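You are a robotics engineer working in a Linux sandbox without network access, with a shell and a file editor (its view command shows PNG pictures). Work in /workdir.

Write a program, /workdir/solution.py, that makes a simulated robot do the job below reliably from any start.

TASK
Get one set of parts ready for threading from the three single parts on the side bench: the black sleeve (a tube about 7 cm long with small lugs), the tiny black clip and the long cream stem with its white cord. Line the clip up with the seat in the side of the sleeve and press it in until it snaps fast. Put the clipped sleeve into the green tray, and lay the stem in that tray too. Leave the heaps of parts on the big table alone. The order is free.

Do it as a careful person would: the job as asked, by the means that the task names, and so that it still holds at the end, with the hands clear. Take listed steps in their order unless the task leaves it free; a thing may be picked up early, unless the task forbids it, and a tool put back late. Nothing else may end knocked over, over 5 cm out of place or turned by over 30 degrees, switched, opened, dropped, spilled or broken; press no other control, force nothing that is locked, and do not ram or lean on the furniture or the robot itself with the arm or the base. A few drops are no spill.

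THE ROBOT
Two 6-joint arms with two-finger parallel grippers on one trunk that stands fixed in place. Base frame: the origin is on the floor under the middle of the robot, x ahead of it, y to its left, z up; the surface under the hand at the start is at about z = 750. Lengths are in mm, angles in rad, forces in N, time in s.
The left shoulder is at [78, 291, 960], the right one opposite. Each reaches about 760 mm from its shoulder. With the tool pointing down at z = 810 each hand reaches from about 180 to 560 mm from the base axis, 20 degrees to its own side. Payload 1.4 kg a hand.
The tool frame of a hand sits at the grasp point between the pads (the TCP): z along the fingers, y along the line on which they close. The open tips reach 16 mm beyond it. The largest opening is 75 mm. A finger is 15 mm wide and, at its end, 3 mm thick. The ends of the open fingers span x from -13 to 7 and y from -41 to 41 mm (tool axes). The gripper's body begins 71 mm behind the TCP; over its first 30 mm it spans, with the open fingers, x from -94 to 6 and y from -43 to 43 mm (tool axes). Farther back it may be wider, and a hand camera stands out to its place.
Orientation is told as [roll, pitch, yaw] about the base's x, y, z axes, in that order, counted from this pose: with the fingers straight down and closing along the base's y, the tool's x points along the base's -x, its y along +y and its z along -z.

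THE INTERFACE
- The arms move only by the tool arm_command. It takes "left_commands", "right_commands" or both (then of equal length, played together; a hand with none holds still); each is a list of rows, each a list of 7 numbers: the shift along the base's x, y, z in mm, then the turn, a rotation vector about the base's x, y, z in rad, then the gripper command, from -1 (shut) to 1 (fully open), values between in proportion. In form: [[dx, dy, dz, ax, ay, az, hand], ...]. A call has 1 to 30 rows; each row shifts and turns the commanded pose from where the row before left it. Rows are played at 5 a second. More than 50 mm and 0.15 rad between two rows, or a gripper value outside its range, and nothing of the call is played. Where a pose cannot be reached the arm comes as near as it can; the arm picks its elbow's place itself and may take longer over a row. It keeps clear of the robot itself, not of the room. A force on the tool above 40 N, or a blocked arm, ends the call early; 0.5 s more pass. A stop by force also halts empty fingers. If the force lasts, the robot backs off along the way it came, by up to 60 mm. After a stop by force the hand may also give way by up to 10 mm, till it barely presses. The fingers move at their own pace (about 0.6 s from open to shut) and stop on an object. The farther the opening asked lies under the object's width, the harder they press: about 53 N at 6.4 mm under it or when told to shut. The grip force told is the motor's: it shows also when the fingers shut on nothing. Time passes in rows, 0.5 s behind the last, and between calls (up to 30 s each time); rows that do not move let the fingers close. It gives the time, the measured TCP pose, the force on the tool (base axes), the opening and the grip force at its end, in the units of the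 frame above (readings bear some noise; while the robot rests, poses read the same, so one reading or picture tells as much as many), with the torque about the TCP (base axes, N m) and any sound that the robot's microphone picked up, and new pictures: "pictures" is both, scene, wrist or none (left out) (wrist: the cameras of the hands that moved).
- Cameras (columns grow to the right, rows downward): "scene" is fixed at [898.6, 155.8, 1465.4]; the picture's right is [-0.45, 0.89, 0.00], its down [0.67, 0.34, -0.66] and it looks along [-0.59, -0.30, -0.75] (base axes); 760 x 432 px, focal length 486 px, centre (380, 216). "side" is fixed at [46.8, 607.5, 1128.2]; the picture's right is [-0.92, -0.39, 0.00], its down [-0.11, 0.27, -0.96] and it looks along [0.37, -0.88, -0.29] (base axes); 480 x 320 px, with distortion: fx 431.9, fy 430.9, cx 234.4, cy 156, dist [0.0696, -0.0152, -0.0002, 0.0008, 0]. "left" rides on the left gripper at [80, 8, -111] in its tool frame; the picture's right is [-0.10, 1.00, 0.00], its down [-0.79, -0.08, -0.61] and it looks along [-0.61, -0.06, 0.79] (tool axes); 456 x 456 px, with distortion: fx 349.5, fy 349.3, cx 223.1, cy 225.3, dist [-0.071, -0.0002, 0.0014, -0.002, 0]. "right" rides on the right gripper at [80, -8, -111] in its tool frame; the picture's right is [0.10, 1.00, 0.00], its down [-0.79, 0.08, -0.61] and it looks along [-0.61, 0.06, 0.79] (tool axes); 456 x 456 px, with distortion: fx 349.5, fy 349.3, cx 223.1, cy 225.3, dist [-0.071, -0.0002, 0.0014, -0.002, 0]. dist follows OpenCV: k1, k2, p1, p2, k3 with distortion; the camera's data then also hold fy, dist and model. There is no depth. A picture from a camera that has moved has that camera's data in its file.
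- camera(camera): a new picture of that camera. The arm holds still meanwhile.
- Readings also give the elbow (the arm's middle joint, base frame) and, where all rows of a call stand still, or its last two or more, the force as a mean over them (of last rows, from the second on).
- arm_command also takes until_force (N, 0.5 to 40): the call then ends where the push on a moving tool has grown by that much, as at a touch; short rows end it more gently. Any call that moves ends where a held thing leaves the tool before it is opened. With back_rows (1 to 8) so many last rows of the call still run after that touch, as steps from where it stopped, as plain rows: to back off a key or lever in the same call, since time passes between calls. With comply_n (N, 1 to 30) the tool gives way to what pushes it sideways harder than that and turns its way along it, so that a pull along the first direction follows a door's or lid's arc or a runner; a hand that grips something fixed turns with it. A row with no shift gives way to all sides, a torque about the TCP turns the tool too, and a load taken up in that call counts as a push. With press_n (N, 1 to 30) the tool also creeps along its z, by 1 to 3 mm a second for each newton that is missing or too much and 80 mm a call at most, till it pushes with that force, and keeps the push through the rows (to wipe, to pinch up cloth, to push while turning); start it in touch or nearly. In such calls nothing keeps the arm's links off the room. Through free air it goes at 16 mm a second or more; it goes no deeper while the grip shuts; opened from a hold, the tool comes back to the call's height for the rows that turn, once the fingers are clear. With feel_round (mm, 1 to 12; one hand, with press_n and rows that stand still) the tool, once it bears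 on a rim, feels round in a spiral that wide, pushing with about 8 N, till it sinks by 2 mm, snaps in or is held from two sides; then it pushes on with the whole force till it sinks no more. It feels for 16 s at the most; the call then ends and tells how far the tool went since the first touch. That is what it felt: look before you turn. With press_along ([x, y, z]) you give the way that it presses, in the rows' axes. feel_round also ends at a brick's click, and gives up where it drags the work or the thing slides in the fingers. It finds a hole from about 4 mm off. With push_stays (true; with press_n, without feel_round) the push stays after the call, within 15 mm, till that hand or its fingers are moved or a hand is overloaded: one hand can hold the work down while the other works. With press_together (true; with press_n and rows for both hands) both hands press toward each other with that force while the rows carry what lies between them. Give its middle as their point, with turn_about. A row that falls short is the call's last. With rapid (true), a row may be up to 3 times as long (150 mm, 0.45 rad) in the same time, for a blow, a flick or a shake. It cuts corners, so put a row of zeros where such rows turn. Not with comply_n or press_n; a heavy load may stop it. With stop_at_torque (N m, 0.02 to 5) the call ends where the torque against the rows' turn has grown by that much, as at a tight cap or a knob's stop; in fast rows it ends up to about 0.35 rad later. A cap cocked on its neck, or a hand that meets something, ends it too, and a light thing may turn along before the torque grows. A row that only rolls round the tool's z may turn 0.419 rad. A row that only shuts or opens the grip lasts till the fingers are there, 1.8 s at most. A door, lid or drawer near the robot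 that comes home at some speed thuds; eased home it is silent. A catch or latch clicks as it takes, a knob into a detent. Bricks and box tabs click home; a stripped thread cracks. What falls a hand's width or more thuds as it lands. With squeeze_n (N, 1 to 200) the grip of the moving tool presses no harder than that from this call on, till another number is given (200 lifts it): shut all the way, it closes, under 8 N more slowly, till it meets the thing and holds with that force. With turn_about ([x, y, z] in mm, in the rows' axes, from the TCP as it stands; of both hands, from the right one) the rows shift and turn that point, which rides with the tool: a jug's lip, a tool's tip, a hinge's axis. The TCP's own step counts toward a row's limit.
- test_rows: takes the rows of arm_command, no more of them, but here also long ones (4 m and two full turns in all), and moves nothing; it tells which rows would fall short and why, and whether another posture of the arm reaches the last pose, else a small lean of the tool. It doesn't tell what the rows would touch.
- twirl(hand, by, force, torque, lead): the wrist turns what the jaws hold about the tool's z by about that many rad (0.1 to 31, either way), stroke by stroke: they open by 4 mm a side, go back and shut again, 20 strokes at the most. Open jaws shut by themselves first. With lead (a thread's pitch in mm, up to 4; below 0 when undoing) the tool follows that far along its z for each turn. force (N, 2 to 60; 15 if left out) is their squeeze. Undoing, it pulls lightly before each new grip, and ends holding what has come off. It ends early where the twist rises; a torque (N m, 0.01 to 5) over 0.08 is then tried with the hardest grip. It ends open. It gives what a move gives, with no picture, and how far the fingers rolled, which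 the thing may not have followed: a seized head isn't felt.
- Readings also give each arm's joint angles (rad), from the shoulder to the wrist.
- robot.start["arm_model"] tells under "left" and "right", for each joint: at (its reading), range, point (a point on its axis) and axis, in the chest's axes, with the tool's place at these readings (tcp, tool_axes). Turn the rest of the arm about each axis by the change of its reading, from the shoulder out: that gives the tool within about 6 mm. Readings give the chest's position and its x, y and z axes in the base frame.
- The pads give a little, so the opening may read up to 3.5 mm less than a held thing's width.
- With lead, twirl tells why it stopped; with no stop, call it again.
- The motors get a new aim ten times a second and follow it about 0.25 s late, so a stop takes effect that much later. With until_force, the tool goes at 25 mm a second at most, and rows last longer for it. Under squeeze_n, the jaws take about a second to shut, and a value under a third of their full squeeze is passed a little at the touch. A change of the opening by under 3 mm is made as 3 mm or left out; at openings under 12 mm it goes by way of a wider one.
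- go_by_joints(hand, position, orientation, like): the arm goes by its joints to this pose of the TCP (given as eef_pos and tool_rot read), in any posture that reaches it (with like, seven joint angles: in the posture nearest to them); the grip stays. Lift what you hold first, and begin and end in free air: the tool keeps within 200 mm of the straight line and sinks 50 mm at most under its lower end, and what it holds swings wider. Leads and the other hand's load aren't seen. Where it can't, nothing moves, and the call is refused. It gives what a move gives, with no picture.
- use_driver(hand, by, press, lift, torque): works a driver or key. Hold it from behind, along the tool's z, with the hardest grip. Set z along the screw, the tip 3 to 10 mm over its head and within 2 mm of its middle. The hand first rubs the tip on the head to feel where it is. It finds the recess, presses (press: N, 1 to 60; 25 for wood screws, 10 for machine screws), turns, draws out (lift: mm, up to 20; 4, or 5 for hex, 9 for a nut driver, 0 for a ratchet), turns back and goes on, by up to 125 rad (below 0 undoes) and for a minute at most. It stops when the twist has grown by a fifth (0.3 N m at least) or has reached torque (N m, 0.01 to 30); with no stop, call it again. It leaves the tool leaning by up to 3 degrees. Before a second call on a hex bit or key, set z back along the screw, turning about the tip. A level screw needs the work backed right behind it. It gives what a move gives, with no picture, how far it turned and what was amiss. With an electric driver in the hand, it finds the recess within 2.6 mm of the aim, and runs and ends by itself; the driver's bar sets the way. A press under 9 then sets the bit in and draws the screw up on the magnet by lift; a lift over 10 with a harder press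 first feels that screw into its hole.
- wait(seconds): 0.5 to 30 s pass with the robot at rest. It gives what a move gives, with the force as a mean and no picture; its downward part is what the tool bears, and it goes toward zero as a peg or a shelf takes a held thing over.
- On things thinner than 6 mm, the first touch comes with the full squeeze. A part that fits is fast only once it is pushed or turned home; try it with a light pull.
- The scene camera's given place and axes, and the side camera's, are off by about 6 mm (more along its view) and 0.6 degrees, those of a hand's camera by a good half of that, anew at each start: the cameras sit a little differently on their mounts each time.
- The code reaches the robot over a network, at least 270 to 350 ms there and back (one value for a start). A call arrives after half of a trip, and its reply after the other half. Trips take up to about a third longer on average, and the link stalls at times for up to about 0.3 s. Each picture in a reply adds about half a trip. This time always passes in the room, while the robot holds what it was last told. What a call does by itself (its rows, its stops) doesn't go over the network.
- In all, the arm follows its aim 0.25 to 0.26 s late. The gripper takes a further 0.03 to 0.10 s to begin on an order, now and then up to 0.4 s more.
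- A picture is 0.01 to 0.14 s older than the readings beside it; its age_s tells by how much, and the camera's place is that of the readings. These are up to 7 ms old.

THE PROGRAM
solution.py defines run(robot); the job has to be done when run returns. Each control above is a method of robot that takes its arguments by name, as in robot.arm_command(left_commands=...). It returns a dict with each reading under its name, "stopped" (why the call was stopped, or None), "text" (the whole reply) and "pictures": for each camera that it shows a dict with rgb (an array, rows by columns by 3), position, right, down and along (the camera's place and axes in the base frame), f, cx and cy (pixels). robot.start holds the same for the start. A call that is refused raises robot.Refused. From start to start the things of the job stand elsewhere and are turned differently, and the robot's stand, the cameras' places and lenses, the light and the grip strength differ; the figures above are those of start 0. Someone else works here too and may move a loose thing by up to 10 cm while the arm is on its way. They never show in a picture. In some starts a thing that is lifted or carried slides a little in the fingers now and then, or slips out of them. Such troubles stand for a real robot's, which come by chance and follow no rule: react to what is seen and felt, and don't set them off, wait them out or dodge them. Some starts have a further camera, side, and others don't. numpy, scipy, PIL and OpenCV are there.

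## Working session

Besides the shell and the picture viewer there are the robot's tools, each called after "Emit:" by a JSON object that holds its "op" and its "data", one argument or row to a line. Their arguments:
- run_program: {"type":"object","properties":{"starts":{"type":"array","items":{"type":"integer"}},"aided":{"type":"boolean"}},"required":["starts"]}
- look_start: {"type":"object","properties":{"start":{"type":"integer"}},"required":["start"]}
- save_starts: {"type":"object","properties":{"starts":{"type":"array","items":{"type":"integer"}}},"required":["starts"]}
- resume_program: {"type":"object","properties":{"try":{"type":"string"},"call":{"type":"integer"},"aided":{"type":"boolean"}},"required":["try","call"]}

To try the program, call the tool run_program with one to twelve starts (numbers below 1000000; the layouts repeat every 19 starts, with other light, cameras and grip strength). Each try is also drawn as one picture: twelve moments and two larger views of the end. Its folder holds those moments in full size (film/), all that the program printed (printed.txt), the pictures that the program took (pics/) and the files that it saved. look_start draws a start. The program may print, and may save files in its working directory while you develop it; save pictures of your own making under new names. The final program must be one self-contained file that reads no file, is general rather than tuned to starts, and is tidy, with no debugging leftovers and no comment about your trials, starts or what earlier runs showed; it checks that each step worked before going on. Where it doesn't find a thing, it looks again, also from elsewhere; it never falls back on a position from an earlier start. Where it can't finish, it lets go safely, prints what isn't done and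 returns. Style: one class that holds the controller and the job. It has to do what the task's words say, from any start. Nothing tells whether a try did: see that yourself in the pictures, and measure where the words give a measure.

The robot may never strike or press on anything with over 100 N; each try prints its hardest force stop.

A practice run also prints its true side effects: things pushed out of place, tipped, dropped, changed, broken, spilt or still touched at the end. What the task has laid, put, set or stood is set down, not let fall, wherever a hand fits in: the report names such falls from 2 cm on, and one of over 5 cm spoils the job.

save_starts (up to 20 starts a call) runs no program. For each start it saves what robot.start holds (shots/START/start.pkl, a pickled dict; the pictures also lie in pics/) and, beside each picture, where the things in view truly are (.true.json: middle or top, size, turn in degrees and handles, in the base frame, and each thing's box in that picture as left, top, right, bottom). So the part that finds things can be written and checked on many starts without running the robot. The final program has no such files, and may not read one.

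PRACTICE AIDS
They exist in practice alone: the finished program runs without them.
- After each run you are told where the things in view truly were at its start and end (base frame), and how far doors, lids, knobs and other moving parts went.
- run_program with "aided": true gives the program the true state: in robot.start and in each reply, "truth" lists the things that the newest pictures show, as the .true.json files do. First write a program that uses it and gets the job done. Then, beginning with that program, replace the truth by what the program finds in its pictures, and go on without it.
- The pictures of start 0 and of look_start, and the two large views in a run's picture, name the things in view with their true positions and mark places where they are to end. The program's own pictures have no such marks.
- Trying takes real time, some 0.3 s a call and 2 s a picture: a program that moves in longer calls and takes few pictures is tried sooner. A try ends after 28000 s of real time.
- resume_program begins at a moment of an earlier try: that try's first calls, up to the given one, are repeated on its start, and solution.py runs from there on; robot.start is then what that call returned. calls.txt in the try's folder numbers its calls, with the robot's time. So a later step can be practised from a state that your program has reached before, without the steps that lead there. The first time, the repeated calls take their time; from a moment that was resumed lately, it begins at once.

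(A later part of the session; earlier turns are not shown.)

```bash
cd /workdir && cat src/geo.py
```

```text
"""Snap the clip into the sleeve, then lay the sleeve and the stem in the green tray.

Lengths are in mm, angles in rad. The pose of a thing is [x, y, z, roll, pitch, yaw] in the base
frame; its shape is a list of convex parts, each given by its corner points.
"""
import collections
import contextlib
import itertools
import re
from types import SimpleNamespace

import cv2
import numpy as np
from scipy.ndimage import map_coordinates
from scipy.optimize import least_squares
from scipy.spatial.transform import Rotation

TABLE = 750.0
UP = np.array([0.0, 0.0, 1.0])
FINGERS_DOWN = np.diag([-1.0, 1.0, -1.0])
HANDS = ("left", "right")
JOINTS = [0, 1, 3, 4, 5, 6]                      # the readings that belong to real joints
STIFFNESS = np.array([80e3, 80e3, 80e3, 10e3, 10e3, 10e3])    # N mm / rad
FULL_GAP = 75.0
CRUISE = 835.0                                   # fingertip height that clears the tray
PARK_HEIGHT = 940.0
TIP = np.array([1.4, 0.0, 16.0])                 # middle of the fingers' ends, tool frame
WRIST = np.array([-44.0, 0.0, -240.0])           # end of the forearm, tool frame
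CAMERA = np.array([80.0, 0.0, -111.0])
TRUNK_FRONT, TRUNK_TOP = 182.0, 885.0


# ---------------------------------------------------------------- geometry

def turn(vector):
    return Rotation.from_rotvec(vector).as_matrix()


def turn_between(start, end):
    return Rotation.from_matrix(end @ start.T).as_rotvec()


def heading(yaw):
    return np.array([np.cos(yaw), np.sin(yaw), 0.0])


def wrap(angle, period=2 * np.pi):
    return (angle + period / 2) % period - period / 2


def attitude(yaw, lean=(0, 0, 0)):
    """Tool axes: fingers down, turned by yaw, then leaned by a rotation vector."""
    return turn(lean) @ turn(yaw * UP) @ FINGERS_DOWN


def yaw_and_lean(axes):
    """The inverse of attitude."""
    axis = np.cross(UP, -axes[:, 2])
    lean = axis / np.sinc(np.arccos(np.clip(-axes[2, 2], -1, 1)) / np.pi)
    level = turn(-lean) @ axes
    return np.arctan2(-level[1, 0], -level[0, 0]), lean


def led(pose, lead):
    """A (position, axes) pair moved on by a shift and a turn."""
    return pose[0] + lead[:3], turn(lead[3:]) @ pose[1]


def axes_of(pose):
    return Rotation.from_euler("xyz", pose[3:]).as_matrix()


def placed(parts, pose):
    axes = axes_of(pose)
    return [part @ axes.T + pose[:3] for part in parts]


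def local(points, pose):
    return (points - pose[:3]) @ axes_of(pose)


def box(xs, ys, zs):
    return np.array(list(itertools.product(xs, ys, zs)), float)


def tube(*rings):
    """A body round the x axis, from its (x, radius) rings."""
    a = np.linspace(0, 2 * np.pi, 36, endpoint=False)
    return np.vstack([np.c_[np.full(len(a), x), r * np.cos(a), r * np.sin(a)] for x, r in rings])


def rounded_plate(half_x, half_y, radius, z):
    a = np.linspace(0, np.pi / 2, 5)
    corner = np.c_[half_x - radius + radius * np.cos(a), half_y - radius + radius * np.sin(a)]
    ring = np.vstack([corner * signs for signs in itertools.product((1, -1), repeat=2)])
    return np.c_[ring, np.full(len(ring), z)]


def fingertips(gap):
    """The last 20 mm of both fingers, tool frame."""
    return [np.vstack([box((6.6, -3.85), (s * gap / 2, s * (gap / 2 + 2.8)), (16,)),
                       box((6.6, -24.9), (s * gap / 2, s * (gap / 2 + 6.3)), (-4,))]) for s in (-1, 1)]


def finger_roots(gap):
    """The rest of both fingers and the gripper's body, tool frame."""
    roots = [np.vstack([box((6.6, -25), (s * gap / 2, s * (gap / 2 + 6.3)), (-4,)),
                        box((6.6, -80), (s * gap / 2, s * (gap / 2 + 34)), (-60,))]) for s in (-1, 1)]
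    return roots + [box((10, -94), (-75, 75), (-56, -75))]


def box_distance(points, pose, half):
    """How far points lie outside a level rectangle, seen from above; inside counts negative."""
    beyond = abs(local(points, pose)[..., :2]) - half
    return np.linalg.norm(np.maximum(beyond, 0), axis=-1) + np.minimum(beyond.max(-1), 0)


# ---------------------------------------------------------------- the things

SLEEVE = ([tube((-34, 8.4), (-6.65, 8.4)), tube((-6.65, 7.5), (15.2, 7.5)), tube((15.2, 7.5), (34, 7.7))]
          + [tube((x - 0.8, 8.8), (x + 0.8, 8.8)) for x in (10.6, 15.2)]
          + [box((x - 0.8, x + 0.8), (-11.1, 11.1), (-2.2, 2.2)) for x in (-8.4, 10.6, 15.2)]
          + [box((-4, 8.1), (-4.2, 4.2), (0, 8.1))])
SLEEVE_RADIUS = 8.4
SEAT = np.array([2.0, 0.0, 6.8])                 # where the loose clip's foot rests on the sleeve
CLIP = [box((-6, 6), (-4, 4), (-2.5, 2.5))]
CLIP_HEIGHT = 5.0
CLIP_FOOT = 2.0                                  # how far the held clip stands out of the fingers
BLUR_DEPTH = 2.0                                 # blur shrinks a dark figure, so it seems this much lower
TRAY_HALF = np.array([170.0, 100.0])
TRAY_HEIGHT = 45.0
TRAY_FLOOR = 2.5
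TRAY = [np.vstack([rounded_plate(174.7, 104.7, 19, z) for z in (42, TRAY_HEIGHT)]),
        np.vstack([rounded_plate(170, 100, 16, 42), rounded_plate(166.5, 96.5, 14.5, 0)])]
STEM_RADIUS = 3.5
SHAFT_LENGTH = 202.0                             # the stem's cream part
STEM_LENGTH = 225.0                              # from the head's end to the end of the white tip
CORD_FREE = 1045.0                               # height of the stem's head at which the cord clears the tray
EASY_REACH = 600.0                               # how far from a shoulder the tray is still easy to fill
CRAMPED = 800.0                                  # cost from which on a pose is shunned
UNSEEN = 0.1                                     # chance that ground out of the picture is taken

# A grip is [x, y, z, lean, yaw] in the axes of the thing; grips and resting places carry a cost.
LEANS = (0.0, 0.17, -0.17, 0.35, -0.35, 0.5, -0.5)
FLIPS = (0.0, np.pi)
TRAY_GRIPS = ([(1.5 * abs(x) + 400 * abs(lean), np.array([x, side * 98.5, 24, lean, flip]))
               for x in range(-140, 141, 20) for side in (-1, 1) for lean in LEANS for flip in FLIPS]
              + [(150 + 1.5 * abs(y), np.array([side * 168.5, y, 24, 0, np.pi / 2 + flip]))
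                 for y in (-30, 0, 30) for side in (-1, 1) for flip in FLIPS])
STEM_GRIPS = [(0.2 * abs(x - 80) + 300 * abs(lean), np.array([x, 0, -3, lean, flip]))
              for x in range(50, 171, 15) for lean in LEANS for flip in FLIPS]
SLEEVE_GRIPS = [(500 * abs(lean), np.array([-23 - 3.4 * np.cos(flip), 0, -6, lean, flip]))
                for lean in LEANS for flip in FLIPS]


def in_hand(pose, grip):
    """The hand's pose for a grip on a thing."""
    axes = axes_of(pose)
    return pose[:3] + axes @ grip[:3], axes @ turn(grip[4] * UP) @ attitude(0, (0, -grip[3], 0))


def clears_trunk(tip, axes):
    x, _, z = ((np.vstack([CAMERA, box((6, -94), (-50, 50), (-71,))]) - TIP) @ axes.T + tip).T
    return ((x > TRUNK_FRONT) | (z > TRUNK_TOP)).all()


def clears_tray(tip, axes, tray):
    """Whether the hand in this pose stays off the tray's walls, with its fingers a little open."""
    for part in fingertips(30) + finger_roots(30):
        corners = (part - TIP) @ axes.T + tip
        points = np.linspace(corners[:, None], corners[None], 9).reshape(-1, 3)
        distance = box_distance(points[points[:, 2] < TABLE + TRAY_HEIGHT + 8], tray, TRAY_HALF)
        if not ((distance > 10).all() or (distance < -18).all()):
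            return False
    return True


def in_tray(tray, x, y, z, roll, yaw):
    return np.r_[tray[:3] + axes_of(tray) @ (x, y, z + TRAY_FLOOR), roll, 0, tray[5] + yaw]


def stem_rests(tray):
    """Poses for the stem along the tray, with room for the cord in front of its head."""
    return [(0.3 * abs(y) + 300 * abs(roll), in_tray(tray, -92 * np.cos(flip), y, STEM_RADIUS, roll, flip))
            for y in (-55, -30, 30, 55) for flip in FLIPS for roll in LEANS]


def sleeve_rests(tray):
    """Poses for the sleeve on the tray's floor."""
    rests = [(300 * abs(roll), in_tray(tray, x, y, SLEEVE_RADIUS, roll, yaw))
             for x in range(-130, 131, 26) for y in range(-60, 61, 20)
             for yaw in np.arange(8) * np.pi / 4 for roll in LEANS]
    return [(cost, rest) for cost, rest in rests
            if box_distance(stretch(rest, -36, 36), tray, TRAY_HALF).max() < -35]


def stretch(pose, start, end):
    """Points along the x axis of a thing."""
    return pose[:3] + np.outer(np.linspace(start, end, 15), heading(pose[5]))


def stem_pose(ends):
    """The stem's pose: at the end of its head, with x along the shaft."""
    dx, dy, _ = ends[1] - ends[0]
    return np.r_[ends[0, :2], TABLE + STEM_RADIUS, 0, 0, np.arctan2(dy, dx)]
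```

```bash
cd /workdir && cat src/see.py
```

```text
# ---------------------------------------------------------------- pictures

def make_view(picture):
    """A picture with its camera model and the colour measures that tell the things apart."""
    u, _, vt = np.linalg.svd(np.array([picture["right"], picture["down"], picture["along"]], float).T)
    matrix = np.array([[picture["f"], 0, picture["cx"]],
                       [0, picture.get("fy", picture["f"]), picture["cy"]], [0, 0, 1]], float)
    rgb = cv2.GaussianBlur(np.asarray(picture["rgb"], np.float32), (0, 0), 0.6)
    r, g, b = np.log(cv2.GaussianBlur(rgb, (0, 0), 0.8) + 8).transpose(2, 0, 1)
    return SimpleNamespace(
        eye=np.array(picture["position"], float), axes=u @ vt, matrix=matrix,
        lens=np.array(picture.get("dist", [0] * 5), float), size=np.array(rgb.shape[1::-1]), hidden=[],
        rgb=rgb, warm=rgb @ np.float32([1, 0.2, -0.35]), orange=rgb @ np.float32([1, 0, -0.8]),
        bright=g, yellow=2 * g - r - b, green=(g - r > 0.12) & (g - b > 0.05),
        wood=(r - g > np.clip(0.4 * np.percentile(r - g, 85), 0.04, 0.12)) & (g - b > 0.08))


def project(view, points):
    q = (np.atleast_2d(points) - view.eye) @ view.axes
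    x, y = (q[:, :2] / np.maximum(q[:, 2:], 5)).T.clip(-1.5, 1.5)
    k1, k2, p1, p2, k3 = view.lens
    r = x * x + y * y
    bent = np.c_[x * k + 2 * p1 * x * y + p2 * (r + 2 * x * x), y * k + p1 * (r + 2 * y * y) + 2 * p2 * x * y]
    return bent * np.diag(view.matrix)[:2] + view.matrix[:2, 2]


def on_plane(view, pixels, z):
    flat = cv2.undistortPoints(np.array(pixels, float).reshape(-1, 1, 2), view.matrix, view.lens)[:, 0]
    rays = np.c_[flat, np.ones(len(flat))] @ view.axes.T
    return view.eye + rays * ((z - view.eye[2]) / np.minimum(rays[:, 2:], -1e-3))


def silhouette(view, parts):
    mask = np.zeros(view.size[::-1], np.uint8)
    for part in parts:
        cv2.fillConvexPoly(mask, cv2.convexHull(project(view, part).round().astype(np.int32)), 1)
    return mask


def disc(diameter):
    return cv2.getStructuringElement(cv2.MORPH_ELLIPSE, (int(diameter) | 1,) * 2)


def grown(mask, pixels):
    return cv2.dilate(mask.astype(np.uint8), disc(2 * pixels + 1)) > 0


def pixels_per_mm(view):
    return view.matrix[0, 0] / max(view.eye[2] - TABLE, 100)


def patches(view, mask, z, ground, whole=False):
    """The mask's connected patches that have the ground round them, measured on a level plane."""
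    count, labels, stats, _ = cv2.connectedComponentsWithStats(mask.astype(np.uint8))
    for k in range(1, count):
        left, top, width, height, area = stats[k]
        if area < 5 or (whole and min(left, top, *(view.size - (left + width, top + height))) < 2):
            continue
        window = np.s_[max(top - 8, 0):top + height + 8, max(left - 8, 0):left + width + 8]
        own = labels[window] == k
        ring = grown(own, 6) & ~grown(own, 3)
        if ground[window][ring].mean() < 0.55:
            continue
        rows, columns = np.nonzero(labels == k)
        points = on_plane(view, np.c_[columns, rows], z)
        spread, directions = np.linalg.eigh(np.cov(points[:, :2].T))
        yield SimpleNamespace(
            points=points, middle=points.mean(0), yaw=np.arctan2(directions[1, 1], directions[0, 1]),
            length=np.sqrt(12 * spread[1]), width=np.sqrt(12 * max(spread[0], 0)), pixels=(rows, columns))


def find_black_parts(view):
    """Poses at which the picture may show the sleeve and the clip, the likeliest first."""
    shade = view.orange / np.maximum(
        cv2.morphologyEx(view.orange, cv2.MORPH_CLOSE, disc(34 * pixels_per_mm(view))), 10)
    mask = (shade < 0.58) & ~grown(silhouette(view, view.hidden) | view.green, 2)
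    found = {"sleeve": [], "clip": []}
    for patch in patches(view, mask, TABLE + 5, view.wood, whole=True):
        for name, length, width, z in (("sleeve", 72, 20, SLEEVE_RADIUS), ("clip", 12, 8.5, CLIP_HEIGHT / 2)):
            misfit = (np.hypot(np.log(patch.length / length), 0.7 * np.log((patch.width + 1) / (width + 1)))
                      + 0.5 * shade[patch.pixels].min())
            if misfit < (0.45 if name == "sleeve" else 0.8):
                middle = on_plane(view, project(view, patch.middle), TABLE + z)[0]
                found[name].append((misfit, np.r_[middle, 0, 0, patch.yaw]))
    return {name: [pose for _, pose in sorted(hits, key=lambda hit: hit[0])] for name, hits in found.items()}


def sample(view, image, points):
    """The image's values where the picture shows these points; zero beyond its edges."""
    pixels = project(view, points.reshape(-1, 3))
    return map_coordinates(image, pixels.T[::-1], float, order=1).reshape(points.shape[:-1])


def cream_stretches(view):
    """The two ends of each straight cream-coloured stretch on the wood, the longest first."""
    scale = pixels_per_mm(view)
    bright, yellow = (cv2.morphologyEx(cv2.GaussianBlur(image, (0, 0), max(0.5, scale)), cv2.MORPH_TOPHAT,
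                                       disc(22 * scale)) for image in (view.bright, view.yellow))
    mask = (bright > 0.17) & (yellow > 0.045) & ~grown(silhouette(view, view.hidden) | view.green, 2)
    stretches = []
    for patch in sorted(patches(view, mask, TABLE + STEM_RADIUS, view.wood), key=lambda patch: -patch.length):
        if 35 < patch.length < 260 and patch.width < min(18, patch.length / 3):
            along = (patch.points - patch.middle) @ heading(patch.yaw)
            stretches.append(patch.middle + np.outer([along.min(), along.max()], heading(patch.yaw)))
    return stretches


def breadth(view, pose, start, end):
    """A measure of how broad the bright thing is that lies along this part of the pose's x axis."""
    across = np.outer(np.linspace(-12, 12, 49), heading(pose[5] + np.pi / 2))
    profile = sample(view, view.rgb[..., 1], stretch(pose, start, end)[:, None] + across).mean(0)
    return np.maximum(profile / max(profile[:3].mean(), profile[-3:].mean(), 1) - 1, 0).sum() + 1e-6


def find_stems(view):
    """Poses at which the picture may show the stem; one of its ends has to lie in the open.

    The head is broader than the shaft and ends in the thin cord; the other end goes on in the white tip.
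    """
    open_ground = view.bright > np.percentile(view.bright, 75) - 0.9
    open_ground &= ~grown(silhouette(view, view.hidden) | view.green, 2)
    stems = []
    for ends in cream_stretches(view):
        shaft, verdicts = min(np.linalg.norm(ends[1] - ends[0]) - 25, 35), []
        for pose in (stem_pose(ends), stem_pose(ends[::-1])):
            if sample(view, open_ground, stretch(pose, -13, 0)).min() > 0.5:
                step = breadth(view, pose, 3, 22) - breadth(view, pose, -18, -5)
                headness = np.clip(step / breadth(view, pose, shaft, shaft + 20) - 0.62, -0.4, 0.5)
                turned = pose + np.r_[SHAFT_LENGTH * heading(pose[5]), 0, 0, np.pi]
                verdicts.append((abs(headness), pose if headness > 0 else turned))
        if verdicts:
            stems.append(max(verdicts, key=lambda verdict: verdict[0])[1])
    return stems


def find_trays(view):
    """The pose of the tray in a list, if the picture shows at least one end of it."""
    mask = cv2.morphologyEx(view.green.astype(np.uint8), cv2.MORPH_OPEN, disc(5))
    _, labels, stats, _ = cv2.connectedComponentsWithStats(mask)
    shown = silhouette(view, view.hidden) == 0

    def overlap(pose, patch):
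        covered = (silhouette(view, placed(TRAY, pose)) > 0) & shown
        return np.count_nonzero(covered & patch) / np.count_nonzero(covered | patch)

    for k in 1 + np.argsort(-stats[1:, cv2.CC_STAT_AREA])[:2]:
        patch, guesses = labels == k, []
        points = on_plane(view, np.argwhere(patch)[::7, ::-1], TABLE + TRAY_HEIGHT)[:, :2]
        for yaw in np.arange(0, np.pi, np.pi / 24):
            axes = turn(yaw * UP)[:2, :2]
            low, high = (points @ axes).min(0) + TRAY_HALF + 5, (points @ axes).max(0) - TRAY_HALF - 5
            guesses += [np.r_[axes @ middle, TABLE + 2, 0, 0, yaw] for middle in itertools.product(*zip(low, high))]
        pose, score = fit_tray(view, max(guesses, key=lambda guess: overlap(guess, patch)), 25)
        if score > 0.3 and overlap(pose, patch) > 0.65:
            return [pose]
    return []


def fit_tray(view, guess, reach):
    image = 200 - 160 * cv2.GaussianBlur(view.green.astype(np.float32), (0, 0), 1.0)
    return fit_outline(view, image, lambda pose: placed(TRAY, pose), guess, (30, 30, 3, 0, 0, 0.1),
                       reach, step=4)


def tray_is_at(view, pose):
    """Whether the picture shows next to no green outside this pose of the tray, and no wood inside it."""
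    figure, margin = silhouette(view, placed(TRAY, pose)) > 0, 14 * pixels_per_mm(view)
    brown = view.wood & (view.orange > 0.5 * view.rgb[..., 0])
    wrong = (view.green & ~grown(figure, margin)) | (brown & ~grown(~figure, margin))
    wrong = cv2.morphologyEx(wrong.astype(np.uint8), cv2.MORPH_OPEN, disc(5))
    return wrong.sum() <= 0.03 * figure.sum()


def clutter(view):
    """Where the picture shows something other than wood or the tray, the thin white cord included."""
    blue = view.rgb[..., 2]
    thin = cv2.morphologyEx(blue, cv2.MORPH_TOPHAT, disc(7)) > 0.17 * blue
    return grown((thin | ~view.wood) & ~grown(view.green, 3), 4)


def tray_contents(view):
    """The names of the things that the picture shows with the tray's green round them."""
    green = cv2.morphologyEx(view.green.astype(np.uint8), cv2.MORPH_OPEN, disc(5))
    if not green.any():
        return set()
    red, shade, _ = (view.rgb / np.median(view.rgb[view.green], 0)).transpose(2, 0, 1)
    inside = cv2.morphologyEx(green, cv2.MORPH_CLOSE, disc(30 * pixels_per_mm(view))) > 0
    inside &= ~view.green & ~grown(silhouette(view, view.hidden), 3)
    names = set()
    for name, mask, length, width in (("sleeve", shade < 0.6, 40, 10), ("stem", red > 1.35, 60, 4)):
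        for patch in patches(view, grown(mask & inside, 1), TABLE + 6, view.green):
            if patch.length > length and patch.width > width:
                names.add(name)
    return names


def grain(view):
    """The fine pattern of the wood, and where the picture shows it well."""
    level = np.log(view.rgb.sum(2) + 20)
    pattern = level - cv2.GaussianBlur(level, (0, 0), 5)
    usable = ~grown(~view.wood | (silhouette(view, view.hidden) > 0), 12)
    return (128 + 1200 * pattern).clip(0, 255).astype(np.uint8), usable


def fit_tilt(first, second):
    """The turn that sets two views right, from how the table's grain moves between them, or None."""
    (pattern, usable), (other, other_usable) = grain(first), grain(second)
    rows, columns = np.indices(pattern.shape)
    ground = on_plane(first, np.c_[columns.ravel(), rows.ravel()], TABLE)
    lookup = project(second, ground).astype(np.float32).reshape(*pattern.shape, 2)
    usable &= cv2.remap(other_usable.astype(np.uint8), lookup, None, cv2.INTER_NEAREST) > 0
    usable &= np.linalg.norm(ground - first.eye, axis=1).reshape(pattern.shape) < 2 * (first.eye[2] - TABLE)
    other = cv2.remap(other, lookup, None, cv2.INTER_LINEAR)
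    marks = cv2.goodFeaturesToTrack(pattern, 400, 0.002, 9, blockSize=9,
                                    mask=cv2.erode(usable.astype(np.uint8), disc(21), borderValue=0))
    if marks is None:
        return None
    there = cv2.calcOpticalFlowPyrLK(pattern, other, marks, None, winSize=(25, 25), maxLevel=2)[0]
    back = cv2.calcOpticalFlowPyrLK(other, pattern, there, None, winSize=(25, 25), maxLevel=2)[0]
    sure = np.linalg.norm(back - marks, axis=2)[:, 0] < 0.5
    if sure.sum() < 25:
        return None
    rays = on_plane(first, marks[sure], TABLE) - first.eye
    pixels = project(second, on_plane(first, there[sure], TABLE))
    spread = np.array([0.08, 0.08, 8, 0.01, 0.01, 0.01, 0.07, 0.07, 0.07])

    def misfit(values):
        x = values * spread
        normal = turn((x[0], x[1], 0)) @ UP
        points = rays * ((TABLE + x[2] - first.eye[2]) / (rays @ normal))[:, None]
        moved = (points - turn(x[6:]) @ (second.eye - first.eye)) @ turn(x[3:6]) + second.eye
        return np.r_[(project(second, moved) - pixels).ravel(), 0.3 * values]

    fit = least_squares(misfit, np.zeros(9), loss="soft_l1", f_scale=1)
    fit = least_squares(misfit, fit.x, loss="cauchy", f_scale=0.3)
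    if (np.hypot(*fit.fun[:-9].reshape(-1, 2).T) < 0.7).sum() < 25:
        return None
    return -(fit.x * spread)[[0, 1, 8]]


def outside(polygon, pixels):
    """How far each pixel lies outside a convex polygon."""
    edges = np.roll(polygon, -1, 0) - polygon
    normals = np.c_[edges[:, 1], -edges[:, 0]] / np.maximum(np.hypot(*edges.T), 1e-9)[:, None]
    return (pixels @ normals.T - (normals * polygon).sum(1)).max(1)


def outline(view, parts, step):
    """Visible samples of the parts' common outline: two corner numbers, a blend and the normal."""
    pixels = [project(view, part) for part in parts]
    hulls = [cv2.convexHull(p.astype(np.float32), returnPoints=False)[:, 0] for p in pixels]
    polygons = [p[hull] for p, hull in zip(pixels, hulls)]
    covers = [cv2.convexHull(project(view, part).astype(np.float32))[:, 0] for part in view.hidden]
    samples, first = [], 0
    for polygon, hull, part in zip(polygons, hulls, parts):
        edges = np.roll(polygon, -1, 0) - polygon
        lengths = np.hypot(*edges.T)
        marks = np.r_[0, np.cumsum(lengths)]
        arc = np.arange(step / 2, marks[-1], step)
        i = np.searchsorted(marks, arc) - 1
        blend = (arc - marks[i]) / lengths[i]
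        at = polygon[i] + edges[i] * blend[:, None]
        normals = np.c_[edges[i, 1], -edges[i, 0]] / lengths[i, None]
        seen = ((at > 4) & (at < view.size - 5)).all(1)
        for other in polygons:
            if other is not polygon:
                seen &= (outside(other, at) > 0) & (outside(other, at + 2 * normals) > 0.5)
        for cover in covers:
            seen &= (outside(cover, at) > 2.5) & (outside(cover, at + 3 * normals) > 2.5)
        samples.append(np.c_[first + hull[i], first + np.roll(hull, -1)[i], blend, normals][seen])
        first += len(part)
    samples = np.vstack(samples)
    return samples[:, 0].astype(int), samples[:, 1].astype(int), samples[:, 2:3], samples[:, 3:]


def nearest_edges(image, at, normals, reach):
    """Distance along each normal to the best dark-to-bright edge, and that edge's strength."""
    steps = np.arange(-reach - 1, reach + 1.01, 0.5)
    profile = 0
    for side in (-0.7, 0, 0.7):
        p = (at + side * normals[:, ::-1] * (-1, 1))[:, None] + steps[:, None] * normals[:, None]
        profile = profile + map_coordinates(image, [p[..., 1], p[..., 0]], order=1, mode="nearest") / 3
    slope, steps = profile[:, 2:] - profile[:, :-2], steps[1:-1]
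    merit = slope / np.sqrt(np.maximum(profile[:, 1:-1], 0) + 40) * np.exp(-0.3 * (steps / reach) ** 2)
    i = np.argmax(merit[:, 1:-1], 1) + 1
    before, peak, after = (slope[np.arange(len(at)), i + k] for k in (-1, 0, 1))
    between = 0.5 * (before - after) / np.minimum(before - 2 * peak + after, -1e-6)
    return steps[i] + 0.5 * between.clip(-1, 1), peak


def fit_outline(view, image, shape, guess, spread, reach, step=1.5, keep=None):
    """Fit the parameters of shape to a dark figure's edges; gives them and the share that fits.

    spread is how far each parameter may be off the guess, reach how many pixels the outline may be.
    """
    guess, spread = np.array(guess, float), np.array(spread, float)
    free, x = np.nonzero(spread)[0], guess.copy()
    for radius in [r for r in (40, 25, 16, 12, 8, 5, 3, 2, 2) if r <= reach]:
        a, b, blend, normals = outline(view, shape(x), step)

        def pixels(values):
            corners = np.vstack(shape(values))
            return project(view, corners[a] * (1 - blend) + corners[b] * blend)

        if len(a) and keep:
            kept = keep(pixels(x))
            a, b, blend, normals = a[kept], b[kept], blend[kept], normals[kept]
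        if len(a) < 8:
            return guess, 0.0
        at = pixels(x)
        gaps, strength = nearest_edges(image, at, normals, radius)
        trust = ((strength - 2) / 8).clip(0, 1)
        slopes = np.array([((pixels(x + 1e-3 * np.diag(spread)[j]) - at) * normals).sum(1) * 1e3 for j in free]).T
        move = np.zeros(len(free))
        for softness in (radius, radius / 2, radius / 3, max(radius / 5, 0.5), max(radius / 5, 0.5)):
            weight = 1.5 * trust / (1 + ((gaps - slopes @ move) / softness) ** 2) ** 2
            move = np.linalg.solve(slopes.T @ (slopes * weight[:, None]) + np.eye(len(free)),
                                   slopes.T @ (weight * gaps) - (x - guess)[free] / spread[free])
        x[free] += move * spread[free]
    return x, float(np.mean((abs(gaps - slopes @ move) < 1) * trust))


def fit_part(view, name, guess, reach):
    """Fit the sleeve or the clip as it lies; gives its pose and a score that is above 1 for a fair fit.

    White highlights on the sleeve are dimmed first. The clip is too small to tell its own height.
    """
    if name == "clip":
        pose, share = fit_outline(view, view.warm, lambda pose: placed(CLIP, pose), guess,
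                                  (10, 10, 0, 0, 0, 0.2), reach)
        return pose, share / 0.22
    matte = np.minimum(view.warm, 1.3 * view.orange * view.warm[view.wood].sum() / max(view.orange[view.wood].sum(), 1))
    pose, share = fit_outline(view, matte, lambda pose: placed(SLEEVE, pose), guess, (10, 10, 3, 0.05, 0, 0.2), reach)
    pose[:3] += (view.eye - pose[:3]) * BLUR_DEPTH / (view.eye[2] - pose[2])
    return pose, share / 0.55


def dark_stretch(view, origin, direction, reach):
    """Where along a line the wood is hidden by something: from and to, counted from origin."""
    steps = np.arange(-reach, reach, 0.1)
    profile = sample(view, view.orange, origin + np.outer(steps, direction))
    slope = profile[8:] - profile[:-8]
    return steps[4 + slope.argmin()], steps[4 + slope.argmax()]


def near_tips(pixels):
    return pixels[:, 1] < pixels[:, 1].min() + 38
```

```bash
cd /workdir && cat src/ctl.py && cat src/dev.py src/x6.py
```

```text
# ---------------------------------------------------------------- the robot and its job

class Setback(Exception):
    """A step did not work out; the job lets go, looks again and tries anew."""


class Job:
    """Drives the two arms, one at a time, through the job.

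    Places are those of the point between the fingertips; axes are the tool's true axes.
    """

    def __init__(self, robot):
        self.robot = robot
        self.state = robot.start
        self.sounds = []
        self.arms = []
        for name in HANDS:
            self.arm = self.describe_arm(name, robot.start["arm_model"][name])
            self.arm.aim = self.read_pose()
            self.arms.append(self.arm)
        self.view = None
        self.scene_drop = 0.0
        self.sightings = {}
        self.mistakes = set()
        self.tray = None
        self.tray_home = None
        self.stowed = set()
        self.stem_in_tray = None

    # ------------------------------------------------------------ readings and kinematics

    def describe_arm(self, name, model):
        chest = np.array(self.state["chest position"], float)
        chest_axes = np.array(self.state["chest axes"], float)
        hinges = np.array(model["axis"], float)[JOINTS] @ chest_axes
        u, _, vt = np.linalg.svd((np.array(model["tool_axes"], float) @ chest_axes).T)
        return SimpleNamespace(
            name=name, zero=np.array(model["at"])[JOINTS], limits=np.array(model["range"])[JOINTS],
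            pivots=np.array(model["point"])[JOINTS] @ chest_axes + chest,
            hinges=hinges / np.linalg.norm(hinges, axis=1)[:, None],
            tcp=np.array(model["tcp"]) @ chest_axes + chest, tool=u @ vt,
            grip=1.0, lead=np.zeros(6), rising=np.zeros(6),
            tilt=np.zeros(3), fingers=np.zeros(3), measured_at=None, taken_at=None)

    def reading(self, name):
        return np.array(self.state[f"{self.arm.name}_{name}"], float)

    def read_pose(self):
        return self.reading("eef_pos"), axes_of(np.r_[0, 0, 0, self.reading("tool_rot")]) @ FINGERS_DOWN

    def bearing(self, point):
        x, y, _ = point - self.arm.pivots[0]
        return np.arctan2(y, x)

    def tilt_at(self, point):
        """The turn from the tool's axes as read to its true axes; it goes round with the shoulder."""
        return turn(turn(self.bearing(point) * UP) @ self.arm.tilt)

    def pose(self):
        tcp, axes = self.read_pose()
        axes = self.tilt_at(tcp) @ axes
        return tcp + axes @ (TIP + self.arm.fingers), axes

    def as_read(self, tip, axes):
        tcp = tip - axes @ (TIP + self.arm.fingers)
        return tcp, self.tilt_at(tcp).T @ axes

    def kinematics(self, angles):
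        """The TCP, the tool's axes and the Jacobian at these joint angles."""
        arm, rotation, shift, joints = self.arm, np.eye(3), np.zeros(3), []
        for pivot, hinge, own in zip(arm.pivots, arm.hinges, turn(arm.hinges * (angles - arm.zero)[:, None])):
            joints.append((rotation @ pivot + shift, rotation @ hinge))
            shift = shift + rotation @ (pivot - own @ pivot)
            rotation = rotation @ own
        tcp = rotation @ arm.tcp + shift
        pivots, hinges = np.transpose(joints, (1, 0, 2))
        return tcp, rotation @ arm.tool, np.c_[np.cross(hinges, tcp - pivots), hinges].T

    def reaches(self, tip, axes, spare=10):
        """Whether the arm can take this pose, with some reach and joint travel to spare."""
        arm = self.arm
        tcp, axes = self.as_read(tip + spare * heading(self.bearing(tip)), axes)
        swing, roll = self.bearing(tcp), wrap(yaw_and_lean(axes)[0] - self.bearing(tcp))
        angles = np.r_[swing * arm.hinges[0, 2], 0.6, 1.5, 1.0, np.pi / 2, roll * arm.hinges[5, 2]]
        for _ in range(25):
            at, now, jacobian = self.kinematics(angles)
            step = np.linalg.lstsq(jacobian, np.r_[tcp - at, turn_between(now, axes)], rcond=1e-7)[0]
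            if abs(step).max() < 1e-3:
                return bool((angles > arm.limits[:, 0] + 0.05).all() and (angles < arm.limits[:, 1] - 0.05).all())
            angles += step * min(1, 0.4 / abs(step).max())
        return False

    def leaned(self, pose, grip):
        """The hand's pose for holding a thing in the air, leaned outward about it as far as reach demands."""
        tip, axes = in_hand(pose, grip)
        for angle in np.arange(0, 1.25, 0.1):
            lean = turn(angle * heading(self.bearing(tip) - np.pi / 2))
            hand = pose[:3] + lean @ (tip - pose[:3]), lean @ axes
            if self.reaches(*hand, 25):
                return hand
        raise Setback("the arm cannot lift so high")

    # ------------------------------------------------------------ motion

    def play(self, path, **options):
        """Lead the commanded pose through the (TCP, axes) of path, one row for each."""
        arm, rows = self.arm, []
        for tcp, axes in path:
            shift, spin = np.round(tcp - arm.aim[0], 1), np.round(turn_between(arm.aim[1], axes), 3)
            arm.aim = arm.aim[0] + shift, turn(spin) @ arm.aim[1]
            rows.append(np.r_[shift, spin, arm.grip].tolist())
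        for first in range(0, len(rows), 30):
            self.state = self.robot.arm_command(**{f"{arm.name}_commands": rows[first:first + 30]}, **options)
            self.sounds += re.findall(r"heard: (.*)", self.state["text"])
            if self.state["stopped"] or "out of reach" in self.state["text"]:
                arm.aim = self.read_pose()
                raise Setback(f"the {arm.name} arm stopped: {self.state['stopped'] or 'out of reach'}")

    def lead(self):
        """How far the command is ahead of the tool: a shift and a turn."""
        (tcp, axes), aim = self.read_pose(), self.arm.aim
        return np.r_[aim[0] - tcp, turn_between(axes, aim[1])]

    def aim_for(self, tip, axes, lead):
        return led(self.as_read(tip, axes), lead)

    def line(self, start, end, step):
        """Even rows from one commanded pose to another, turning the way that the wrist can."""
        ends = []
        for tcp, axes in (start, end):
            yaw, lean = yaw_and_lean(axes)
            ends.append(np.r_[tcp, self.bearing(tcp) + wrap(yaw - self.bearing(tcp)), lean])
        change = ends[1] - ends[0]
        count = int(max(np.linalg.norm(change[:3]) / step, (abs(change[3]) + np.linalg.norm(change[4:])) / 0.12)) + 1
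        return [(p[:3], attitude(p[3], p[4:])) for p in np.linspace(*ends, count + 1)[1:]]

    def move(self, tip, axes=None, step=25, free=True, tolerance=None):
        """Go straight to a pose; with a tolerance, correct till the fingertips are that near."""
        axes = self.pose()[1] if axes is None else axes
        for _ in range(4):
            self.play(self.line(self.arm.aim, self.aim_for(tip, axes, self.arm.lead), step))
            if free:
                self.arm.lead = self.lead()
            if tolerance is None or np.linalg.norm(self.pose()[0] - tip) < tolerance:
                break

    def travel(self, tip, axes, height=CRUISE, tolerance=6):
        """Go to a pose by way of a safe height."""
        here = self.pose()[0]
        height = max(height, min(here[2], tip[2]))
        if here[2] < height - 8:
            self.move(np.r_[here[:2], height])
        if tip[2] < height - 8:
            self.move(np.r_[tip[:2], height], axes, step=35)
        self.move(tip, axes, step=35, tolerance=tolerance)

    def hold(self, lead):
        """Bring the command to this lead over the tool, which friction keeps where it is."""
        self.play(self.line(self.arm.aim, led(self.read_pose(), lead), 12))

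    def rise(self, height):
        """Lift straight off: all joints are first brought to the verge of moving."""
        tcp, axes = led(self.read_pose(), self.arm.rising)
        self.play(self.line(self.arm.aim, (tcp, axes), 25) + self.line((tcp, axes), (tcp + height * UP, axes), 8))
        self.arm.lead = self.arm.rising = self.lead()

    def stroke(self, shift, axes):
        """Rise and come straight down again, to end shifted by this much and turned to these axes.

        Small moves stick in the joints; strokes that all run alike end where they are aimed.
        """
        end = self.arm.aim[0] + shift
        askew = turn_between(self.pose()[1], axes)
        turned = turn(askew * (abs(askew) > (0.015, 0.015, 0.03))) @ self.arm.aim[1]
        self.rise(15)
        aside = (end + 25 * UP + 8 * heading(self.bearing(end) + np.pi / 2), turned)
        self.play(self.line(self.arm.aim, aside, 25) + [aside]
                  + [(end + height * UP, turned) for height in (25, 25, 19, 14, 10, 7, 4.5, 2.5, 1, 0)])

    def touch_down(self, floor):
        """Lower the hand till it, or what it holds, meets a floor at about this fingertip height."""
        tip, axes = self.pose()
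        for depth in range(6, 40, 6):
            self.move(np.r_[tip[:2], floor - depth], axes, step=4, free=False)
            if self.pose()[0][2] > floor - depth + 4:
                return self.hold(self.arm.lead)
        raise Setback("the hand felt no floor")

    def set_gap(self, gap):
        grip = round(min(2 * gap / FULL_GAP - 1, 1), 3)
        if grip != self.arm.grip:
            self.arm.grip = grip
            self.play([self.arm.aim] * 4)

    def park(self):
        """Put the arm beside the work, where it hides nothing."""
        tip = np.r_[self.arm.pivots[0][:2], PARK_HEIGHT] + (150, 0, 0)
        if np.linalg.norm(self.pose()[0] - tip) > 40:
            self.travel(tip, attitude(0), tolerance=None)

    # ------------------------------------------------------------ looking

    def look(self):
        """A picture from the hand's camera, placed truly and with the fingers marked as hiding."""
        view = make_view(self.robot.camera(camera=self.arm.name)["pictures"][self.arm.name])
        tcp = self.reading("eef_pos")
        tilt, (tip, axes), gap = self.tilt_at(tcp), self.pose(), float(self.reading("finger_gap"))
        view.eye, view.axes = tcp + tilt @ (view.eye - tcp), tilt @ view.axes
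        view.hidden = [(part - TIP) @ axes.T + tip for part in fingertips(gap) + finger_roots(gap)]
        return view

    def overview(self):
        view = make_view(self.robot.camera(camera="scene")["pictures"]["scene"])
        view.eye -= self.scene_drop * UP
        return view

    def fit_fingers(self, view):
        """How far the fingertips are off their supposed place in the picture just taken, and how sure that is."""
        (tip, axes), shape = self.pose(), fingertips(self.reading("finger_gap"))
        bare = SimpleNamespace(**{**vars(view), "hidden": []})
        return fit_outline(bare, view.warm, lambda offset: [(part - TIP + offset) @ axes.T + tip for part in shape],
                           np.zeros(3), (3, 3, 3), 16, keep=near_tips)

    def measure_hand(self):
        """Over bare wood, with open fingers: find the hand's true tilt and its fingertips in the picture."""
        (tip, axes), views, fits = self.pose(), [], []
        for way in (None, axes[:, 1], axes[:, 0]):
            if way is not None:
                self.move(tip - way * np.copysign(40, way @ heading(self.bearing(tip))), axes)
            views.append(self.look())
            fits.append(self.fit_fingers(views[-1]))
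        tilts = [tilt for pair in itertools.combinations(views, 2) if (tilt := fit_tilt(*pair)) is not None]
        offset, share = max(fits, key=lambda fit: fit[1])
        if tilts:
            self.arm.tilt = self.arm.tilt + turn(-self.bearing(tip) * UP) @ np.mean(tilts, 0)
        if share > 0.7:
            self.arm.fingers = self.arm.fingers + offset
        if tilts and share > 0.7:
            self.arm.measured_at = tip
        self.log("hand", np.degrees(tilts), np.degrees(self.arm.tilt), offset, share if share > 0.7 else 0.0)
        self.move(tip, axes)
import pickle, traceback
np.set_printoptions(linewidth=200, suppress=True, precision=1)
def say(*a):
    print(*a); open('more.txt','a').write(' '.join(map(str,a))+'\n')
class Spy:
    def __init__(s, robot):
        s.r=robot; s.start=robot.start; s.Refused=robot.Refused; s.log=[]; s.n=0; s.truth={}; s.job=None; s.note(robot.start)
    def note(s,o):
        for t in o.get('truth',[]):
            n=t['name'].split()[-1]; old=s.truth.get(n); s.truth[n]=t
            if old and n in('tray','sleeve','clip','stem') and s.job and s.job.arm.grip>-1 and np.linalg.norm(np.subtract(t['centre'],old['centre']))>12: say(f'  [{s.n}] MOVED',n,old['centre'],t['centre'])
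    def __getattr__(s,k):
        f=getattr(s.r,k)
        def g(**kw):
            o=f(**kw); s.n+=1; s.note(o)
            s.log.append((k,kw,{a:b for a,b in o.items() if a not in('arm_model','pictures')}))
            for l in o['text'].split('\n'):
                if k!='camera' and l and not l.startswith(('left_','right_','chest','clock','left joints','right joints')): say(f'  [{s.n}]',l[:200])
            return o
        return g
def tr(spy,*names):
    return ' '.join(f"{n}:{np.array(t['centre']).astype(int)} y{t.get('yaw',0):.0f} t{t.get('tilt',0)}" for n in names for t in [spy.truth.get(n)] if t)
def drawfit(view,parts,s=3):
    a,b,bl,n=outline(view,parts,2.5); C=np.vstack(parts); P=project(view,C[a]*(1-bl)+C[b]*bl)
    c=project(view,C).mean(0); w=int(max(45,abs(project(view,C)-c).max()+15)); x0,y0=int(max(c[0]-w,0)),int(max(c[1]-w,0))
    im=(255*(view.rgb/255)**0.6).astype(np.uint8)[y0:y0+2*w,x0:x0+2*w,::-1]
    if not im.size: return np.zeros((10,10,3),np.uint8)
    s=400/(2*w); im=cv2.resize(im,None,fx=s,fy=s,interpolation=cv2.INTER_CUBIC)
    for p in P: cv2.circle(im,tuple(((p-(x0,y0)+0.5)*s-0.5).round().astype(int).tolist()),1,(0,255,0),-1)
    return im
class Dev(Job):
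    def let_go(s):
        import sys; open('more.txt','a').write(f'[{s.robot.n}] SETBACK {sys.exc_info()[1]}\n'); print(f'   at [{s.robot.n}]'); super().let_go()
    def __init__(s,spy):
        super().__init__(spy); spy.job=s
    def log(s,tag,*a,pose=None,score=None,view=None):
        spy=s.robot; out=[f'[{spy.n}]',s.arm.name[0],tag]+[np.array2string(np.array(x),precision=2 if tag in('hand',) else 1).replace('\n','') if isinstance(x,(np.ndarray,list)) else (f'{x:.2f}' if isinstance(x,float) else str(x)) for x in a]
        if pose is not None:
            out+=[str(pose[:3]),str(np.degrees(pose[3:])),f'{score:.2f}']
            if view is not None: cv2.imwrite(f'fit_{spy.n:03d}_{tag}.jpg',drawfit(view,placed(SLEEVE if a[0]=='sleeve' else CLIP,pose)))
        if tag in('seat','shut','in hand','press','after'): out.append(rel(spy))
        open('more.txt','a').write(' '.join(out)+'\n')
        if tag in s.shown: print(*out)
    shown=()
def dump(spy): pickle.dump(spy.log,open('log.pkl','wb'))
def rel(spy):
    c,s=spy.truth.get('clip'),spy.truth.get('sleeve')
    if not c or not s: return ''
    d=(np.array(c['centre'])-s['centre'])@turn(np.radians(s['yaw'])*UP)
    return f"| true {d} dy{(c['yaw']-s['yaw']+90)%360-90:.0f} t{c['tilt']},{s['tilt']} S{s['centre'][0]:.0f},{s['centre'][1]:.0f}"
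def run(robot):
    spy=Spy(robot); j=Dev(spy)
    try: j.work()
    except Exception: traceback.print_exc()
    dump(spy)
```

```bash
cd /workdir && sed -n 1,260p src/job.py
```

```text
    def log(self, *a, **k):
        pass

    def outlooks(self):
        """Pictures of the bench: first the scene camera's, then the hands' from above."""
        for self.arm in self.arms:
            self.park()
        yield self.overview()
        for self.arm in self.arms:
            inward = -np.sign(self.arm.pivots[0][1])
            for swing in (1.0, 0.5, 0.0):
                tip = np.r_[self.arm.pivots[0][:2], PARK_HEIGHT] + 340 * heading(inward * swing)
                self.travel(tip, attitude(inward * swing), tolerance=None)
                self.set_gap(FULL_GAP)
                yield self.look()
            self.park()

    def distance(self, pose):
        return min(np.linalg.norm(pose[:2] - arm.pivots[0][:2]) for arm in self.arms)

    def search(self, name, find):
        """The first pose that find gives within reach, but for sightings that proved wrong before."""
        for number, self.view in enumerate(self.outlooks()):
            for pose in [pose for pose in find(self.view) if self.distance(pose) < 780 and pose[0] > 170][:2]:
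                self.sightings[name] = (name, number, *np.round(pose[:2] / 20))
                if self.sightings[name] not in self.mistakes:
                    self.log("search", name, number, pose)
                    return pose
            if name in tray_contents(self.view) and self.sightings.get(name) not in self.mistakes:
                self.stowed.add(name)
                raise Setback(f"the {name} already lies in the tray")
        self.mistakes.clear()
        raise Setback(f"the {name} is nowhere to be seen")

    def mistaken(self, name):
        self.mistakes.add(self.sightings[name])
        return Setback(f"the {name} is not where it seemed to be")

    def search_part(self, name):
        return self.search(name, lambda view: find_black_parts(view)[name])

    def recognise(self, view, name, expected):
        """The pose of the sleeve or the clip in a hand's picture, or None."""
        guesses = sorted(find_black_parts(view)[name], key=lambda pose: np.linalg.norm(pose[:2] - expected[:2]))
        turns, reach = ((0, np.pi), 16) if name == "sleeve" else (np.arange(4) * np.pi / 4, 5)
        for guess in guesses[:3] + [expected]:
            pose, score = max((fit_part(view, name, guess + (0, 0, 0, 0, 0, angle), reach) for angle in turns),
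                              key=lambda fit: fit[1])
            self.log("recognise", name, pose=pose, score=score, view=view)
            if score > 1 and np.linalg.norm(pose[:2] - expected[:2]) < 150:
                return pose
        return None

    def track(self, view, name, pose):
        """Fit a thing anew that was seen close by a moment ago."""
        near, wide = (fit_part(view, name, pose, reach) for reach in (8, 16))
        pose, score = wide if wide[1] > 1.1 * near[1] else near
        self.log("track", name, pose=pose, score=score, view=view)
        if score < 1:
            raise Setback(f"the {name} has gone from its place")
        return pose

    def hover(self, place, axes):
        """With open fingers, get a picture of a place from above; the hand is measured on the way."""
        above = np.r_[place[:2], CRUISE] + 8 * axes[:, 0]
        for _ in range(12):
            if not self.reaches(above, axes, 20):
                above -= 10 * heading(self.bearing(above))
        self.travel(above, axes)
        self.set_gap(FULL_GAP)
        if self.arm.measured_at is None or np.linalg.norm(above - self.arm.measured_at) > 160:
            self.measure_hand()
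        return self.look()

    def locate(self, name, guess):
        """Go and look where the sleeve or the clip is thought to lie; gives its pose as the hand sees it."""
        axes = self.grip_for(guess)[1]
        if axes is None or name == "clip":
            axes = attitude(self.bearing(guess[:3]))
        pose = self.recognise(self.hover(guess, axes), name, guess)
        if pose is None:
            raise self.mistaken(name)
        return pose

    # ------------------------------------------------------------ choosing poses

    def strain(self, tip, axes):
        """A cost for how far the arm has to stretch and twist to take a pose."""
        twist = abs(wrap(np.arctan2(-axes[1, 0], -axes[0, 0]) - self.bearing(tip)))
        stretched = np.linalg.norm(tip + axes @ (WRIST - TIP) - self.arm.pivots[1])
        return max(stretched, 300) + 4 * max(stretched - 470, 0) + 30 * twist + 2000 * max(twist - 1.8, 0)

    def grip_for(self, pose):
        """The cost and the axes of the arm's best upright pose along the sleeve or the clip."""
        tip, options = pose[:3], []
        for axes in (attitude(pose[5]), attitude(pose[5] + np.pi)):
            if self.reaches(tip, axes) and self.reaches(tip + 35 * UP, axes):
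                clear = clears_trunk(tip - 20 * UP, axes) and clears_tray(tip, axes, self.tray)
                options.append((self.strain(tip, axes) + CRAMPED * (not clear), axes))
        return min(options, key=lambda option: option[0], default=(np.inf, None))

    def plan_carry(self, pose, grips, rests, tray=None):
        """The cost of the arm's best way to take a thing to one of the rests, then that grip and that rest.

        The hand has to stay off the walls of the tray, if its pose is given.
        """
        def feasible(options):
            rated = [(cost, self.strain(*in_hand(at, grip)), grip, at) for cost, grip, at in options]
            for cost, strain, grip, at in sorted(rated, key=lambda option: option[0] + option[1]):
                tip, axes = in_hand(at, grip)
                if (strain < CRAMPED and clears_trunk(tip, axes) and (tray is None or clears_tray(tip, axes, tray))
                        and self.reaches(tip + 55 * UP, axes) and self.reaches(tip, axes)):
                    yield cost + strain, grip, at

        plans = []
        for cost, grip, _ in itertools.islice(feasible((cost, grip, pose) for cost, grip in grips), 40):
            plans += itertools.islice(feasible((cost + more, grip, rest) for more, rest in rests), 1)
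        cost, grip, rest = min(plans, key=lambda plan: plan[0], default=(np.inf, None, None))
        return cost, (grip, rest)

    def choose_arm(self, plan):
        """Take the arm whose plan costs least, park the other, and give that plan without its cost."""
        plans = [plan() for self.arm in self.arms]
        best = int(np.argmin([cost for cost, _ in plans]))
        if np.isinf(plans[best][0]):
            raise Setback("neither arm can reach")
        self.arm = self.arms[1 - best]
        self.park()
        self.arm = self.arms[best]
        return plans[best][1]

    def along(self, pose):
        """Upright axes along a thing, turned as little as possible from the present ones."""
        yaw = yaw_and_lean(self.pose()[1])[0]
        return attitude(yaw + wrap(pose[5] - yaw, np.pi))

    # ------------------------------------------------------------ taking and setting down

    def holds(self):
        return self.arm.grip == -1 and self.reading("finger_gap") > 1.8

    def clasp(self, name, least, most):
        """Shut the fingers and check that they hold something of the right width."""
        self.arm.taken_at = self.pose()
        self.set_gap(0)
        self.log("clasp", name, self.reading("finger_gap"), self.arm.taken_at[0])
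        if not least < self.reading("finger_gap") < most:
            raise Setback(f"the fingers missed the {name}")

    def set_down(self, tip, axes, gap):
        """Lower what the hand holds till it rests, let go and lift the hand clear."""
        self.move(tip + 14 * UP, axes, step=8, tolerance=5)
        if not self.holds():
            raise Setback("the fingers have lost their load")
        self.touch_down(tip[2])
        self.set_gap(gap)
        self.rise(25)
        self.move(np.r_[tip[:2], CRUISE - 20], axes)

    def let_go(self):
        """After a setback: put back what the hand holds, or else just open it, and lift it clear."""
        def put_back():
            tip, axes = self.arm.taken_at
            self.travel(tip + 14 * UP, axes, max(tip[2] + 25, min(self.pose()[0][2], CRUISE)))
            self.set_down(tip, axes, 30)

        def put_down():
            self.touch_down(min(self.pose()[0][2], TABLE + 30))

        def withdraw():
            self.set_gap(max(self.reading("finger_gap"), 30))
            self.move(self.pose()[0] + 45 * UP)

        for step in (put_back, put_down, withdraw):
            if step is withdraw or self.holds():
                with contextlib.suppress(Setback, self.robot.Refused):
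                    step()

    # ------------------------------------------------------------ tray and stem

    def check_tray(self):
        if not tray_is_at(self.overview(), self.tray):
            raise Setback("the tray has been moved")

    def carry_tray(self, goals):
        """Lift the tray by its wall and set it down at the best of the goals."""
        grip, goal = self.choose_arm(lambda: self.plan_carry(self.tray, TRAY_GRIPS, goals))
        tip, axes = in_hand(self.tray, grip)
        view = self.hover(tip, axes)
        self.check_tray()
        seen, share = fit_tray(view, self.tray, 40)
        self.log("tray", grip, seen - self.tray, share, goal - self.tray)
        if share < 0.3:
            raise Setback("the hand does not see the tray's wall")
        seen[:3] = self.tray[:3] + axes[:, 1] * ((seen - self.tray)[:3] @ axes[:, 1])
        tip, axes = in_hand(seen, grip)
        self.set_gap(45)
        self.move(tip + 35 * UP, axes, step=12, tolerance=4)
        self.move(tip, axes, step=10, tolerance=4)
        self.clasp("tray", 1.8, 9)
        if self.tray_home is None:
            self.tray_home = self.tray
        self.move(tip + 22 * UP, axes, step=6, tolerance=5)
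        tip, axes = in_hand(seen + goal - self.tray, grip)
        self.move(tip + 22 * UP, axes, step=10)
        self.set_down(tip, axes, 45)

    def places_aside(self, stem):
        """Places on bare wood, with their costs, where the tray frees the stem and can take it."""
        floor = np.array(list(itertools.product(range(-175, 176, 5), range(-105, 106, 5), [0])), float)
        taken, places = clutter(self.view) - UNSEEN, []
        for shift in itertools.product(range(-180, 181, 20), repeat=2):
            goal = self.tray + np.r_[shift, 0, 0, 0, 0]
            if box_distance(stretch(stem, 0, STEM_LENGTH), goal, TRAY_HALF).min() > 30:
                points = placed([floor], goal)[0]
                points = points[box_distance(points, self.tray, TRAY_HALF) > 12]
                places.append((3 * np.hypot(*shift) + 3 * (sample(self.view, taken, points) + UNSEEN).sum()
                               + 8 * max(self.distance(goal) - 520, 0), goal))
        return [(cost + min(self.plan_stem(stem, goal)[0] for self.arm in self.arms) / 4, goal)
                for cost, goal in sorted(places, key=lambda place: place[0])[:6]]

    def plan_stem(self, stem, tray):
        return self.plan_carry(stem, STEM_GRIPS, stem_rests(tray), tray)

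    def stow_stem(self):
        """Lay the stem in the tray; if the tray stands on it or too far off, that is moved first."""
        stem = self.search("stem", find_stems)
        if (box_distance(stretch(stem, -20, STEM_LENGTH), self.tray, TRAY_HALF).min() < 12
                or self.distance(self.tray) > EASY_REACH
                or all(np.isinf(self.plan_stem(stem, self.tray)[0]) for self.arm in self.arms)):
            return self.carry_tray(self.places_aside(stem))
        for _ in range(3):
            grip, rest = self.choose_arm(lambda: self.plan_stem(stem, self.tray))
            self.log("stem plan", grip, rest)
            axes = attitude(stem[5] + grip[4])
            view = self.hover(max(stretch(stem, 15, 200), key=lambda point: point @ axes[:, 0]), axes)
            expected, stem = stem, next(iter(find_stems(view)), None)
            self.log("stem", stem)
            if stem is None:
                raise self.mistaken("stem")
            if np.linalg.norm(stem[:2] - expected[:2]) < 40 and abs(wrap(stem[5] - expected[5])) < 0.25:
                self.take_stem(stem, grip)
                return self.lay_stem(stem, rest, grip)
        raise Setback("the stem does not stay in its place")

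    def take_stem(self, stem, grip):
        tip, axes = in_hand(stem, grip)
        self.set_gap(34)
        self.travel(tip + 30 * UP, axes, CRUISE - 20)
        for seen in map(stem_pose, cream_stretches(self.look())):
            aside, askew = local(tip, seen)[1], wrap(seen[5] - stem[5], np.pi)
            if abs(aside) < 25 and abs(askew) < 0.25:
                break
        else:
            raise Setback("the stem has gone from its place")
        tip, axes = tip - aside * axes_of(seen)[:, 1], turn(askew * UP) @ axes
        self.move(tip + 14 * UP, axes, step=8, tolerance=5)
        self.touch_down(TABLE)
        self.hold((self.arm.lead + self.arm.rising) / 2)
```

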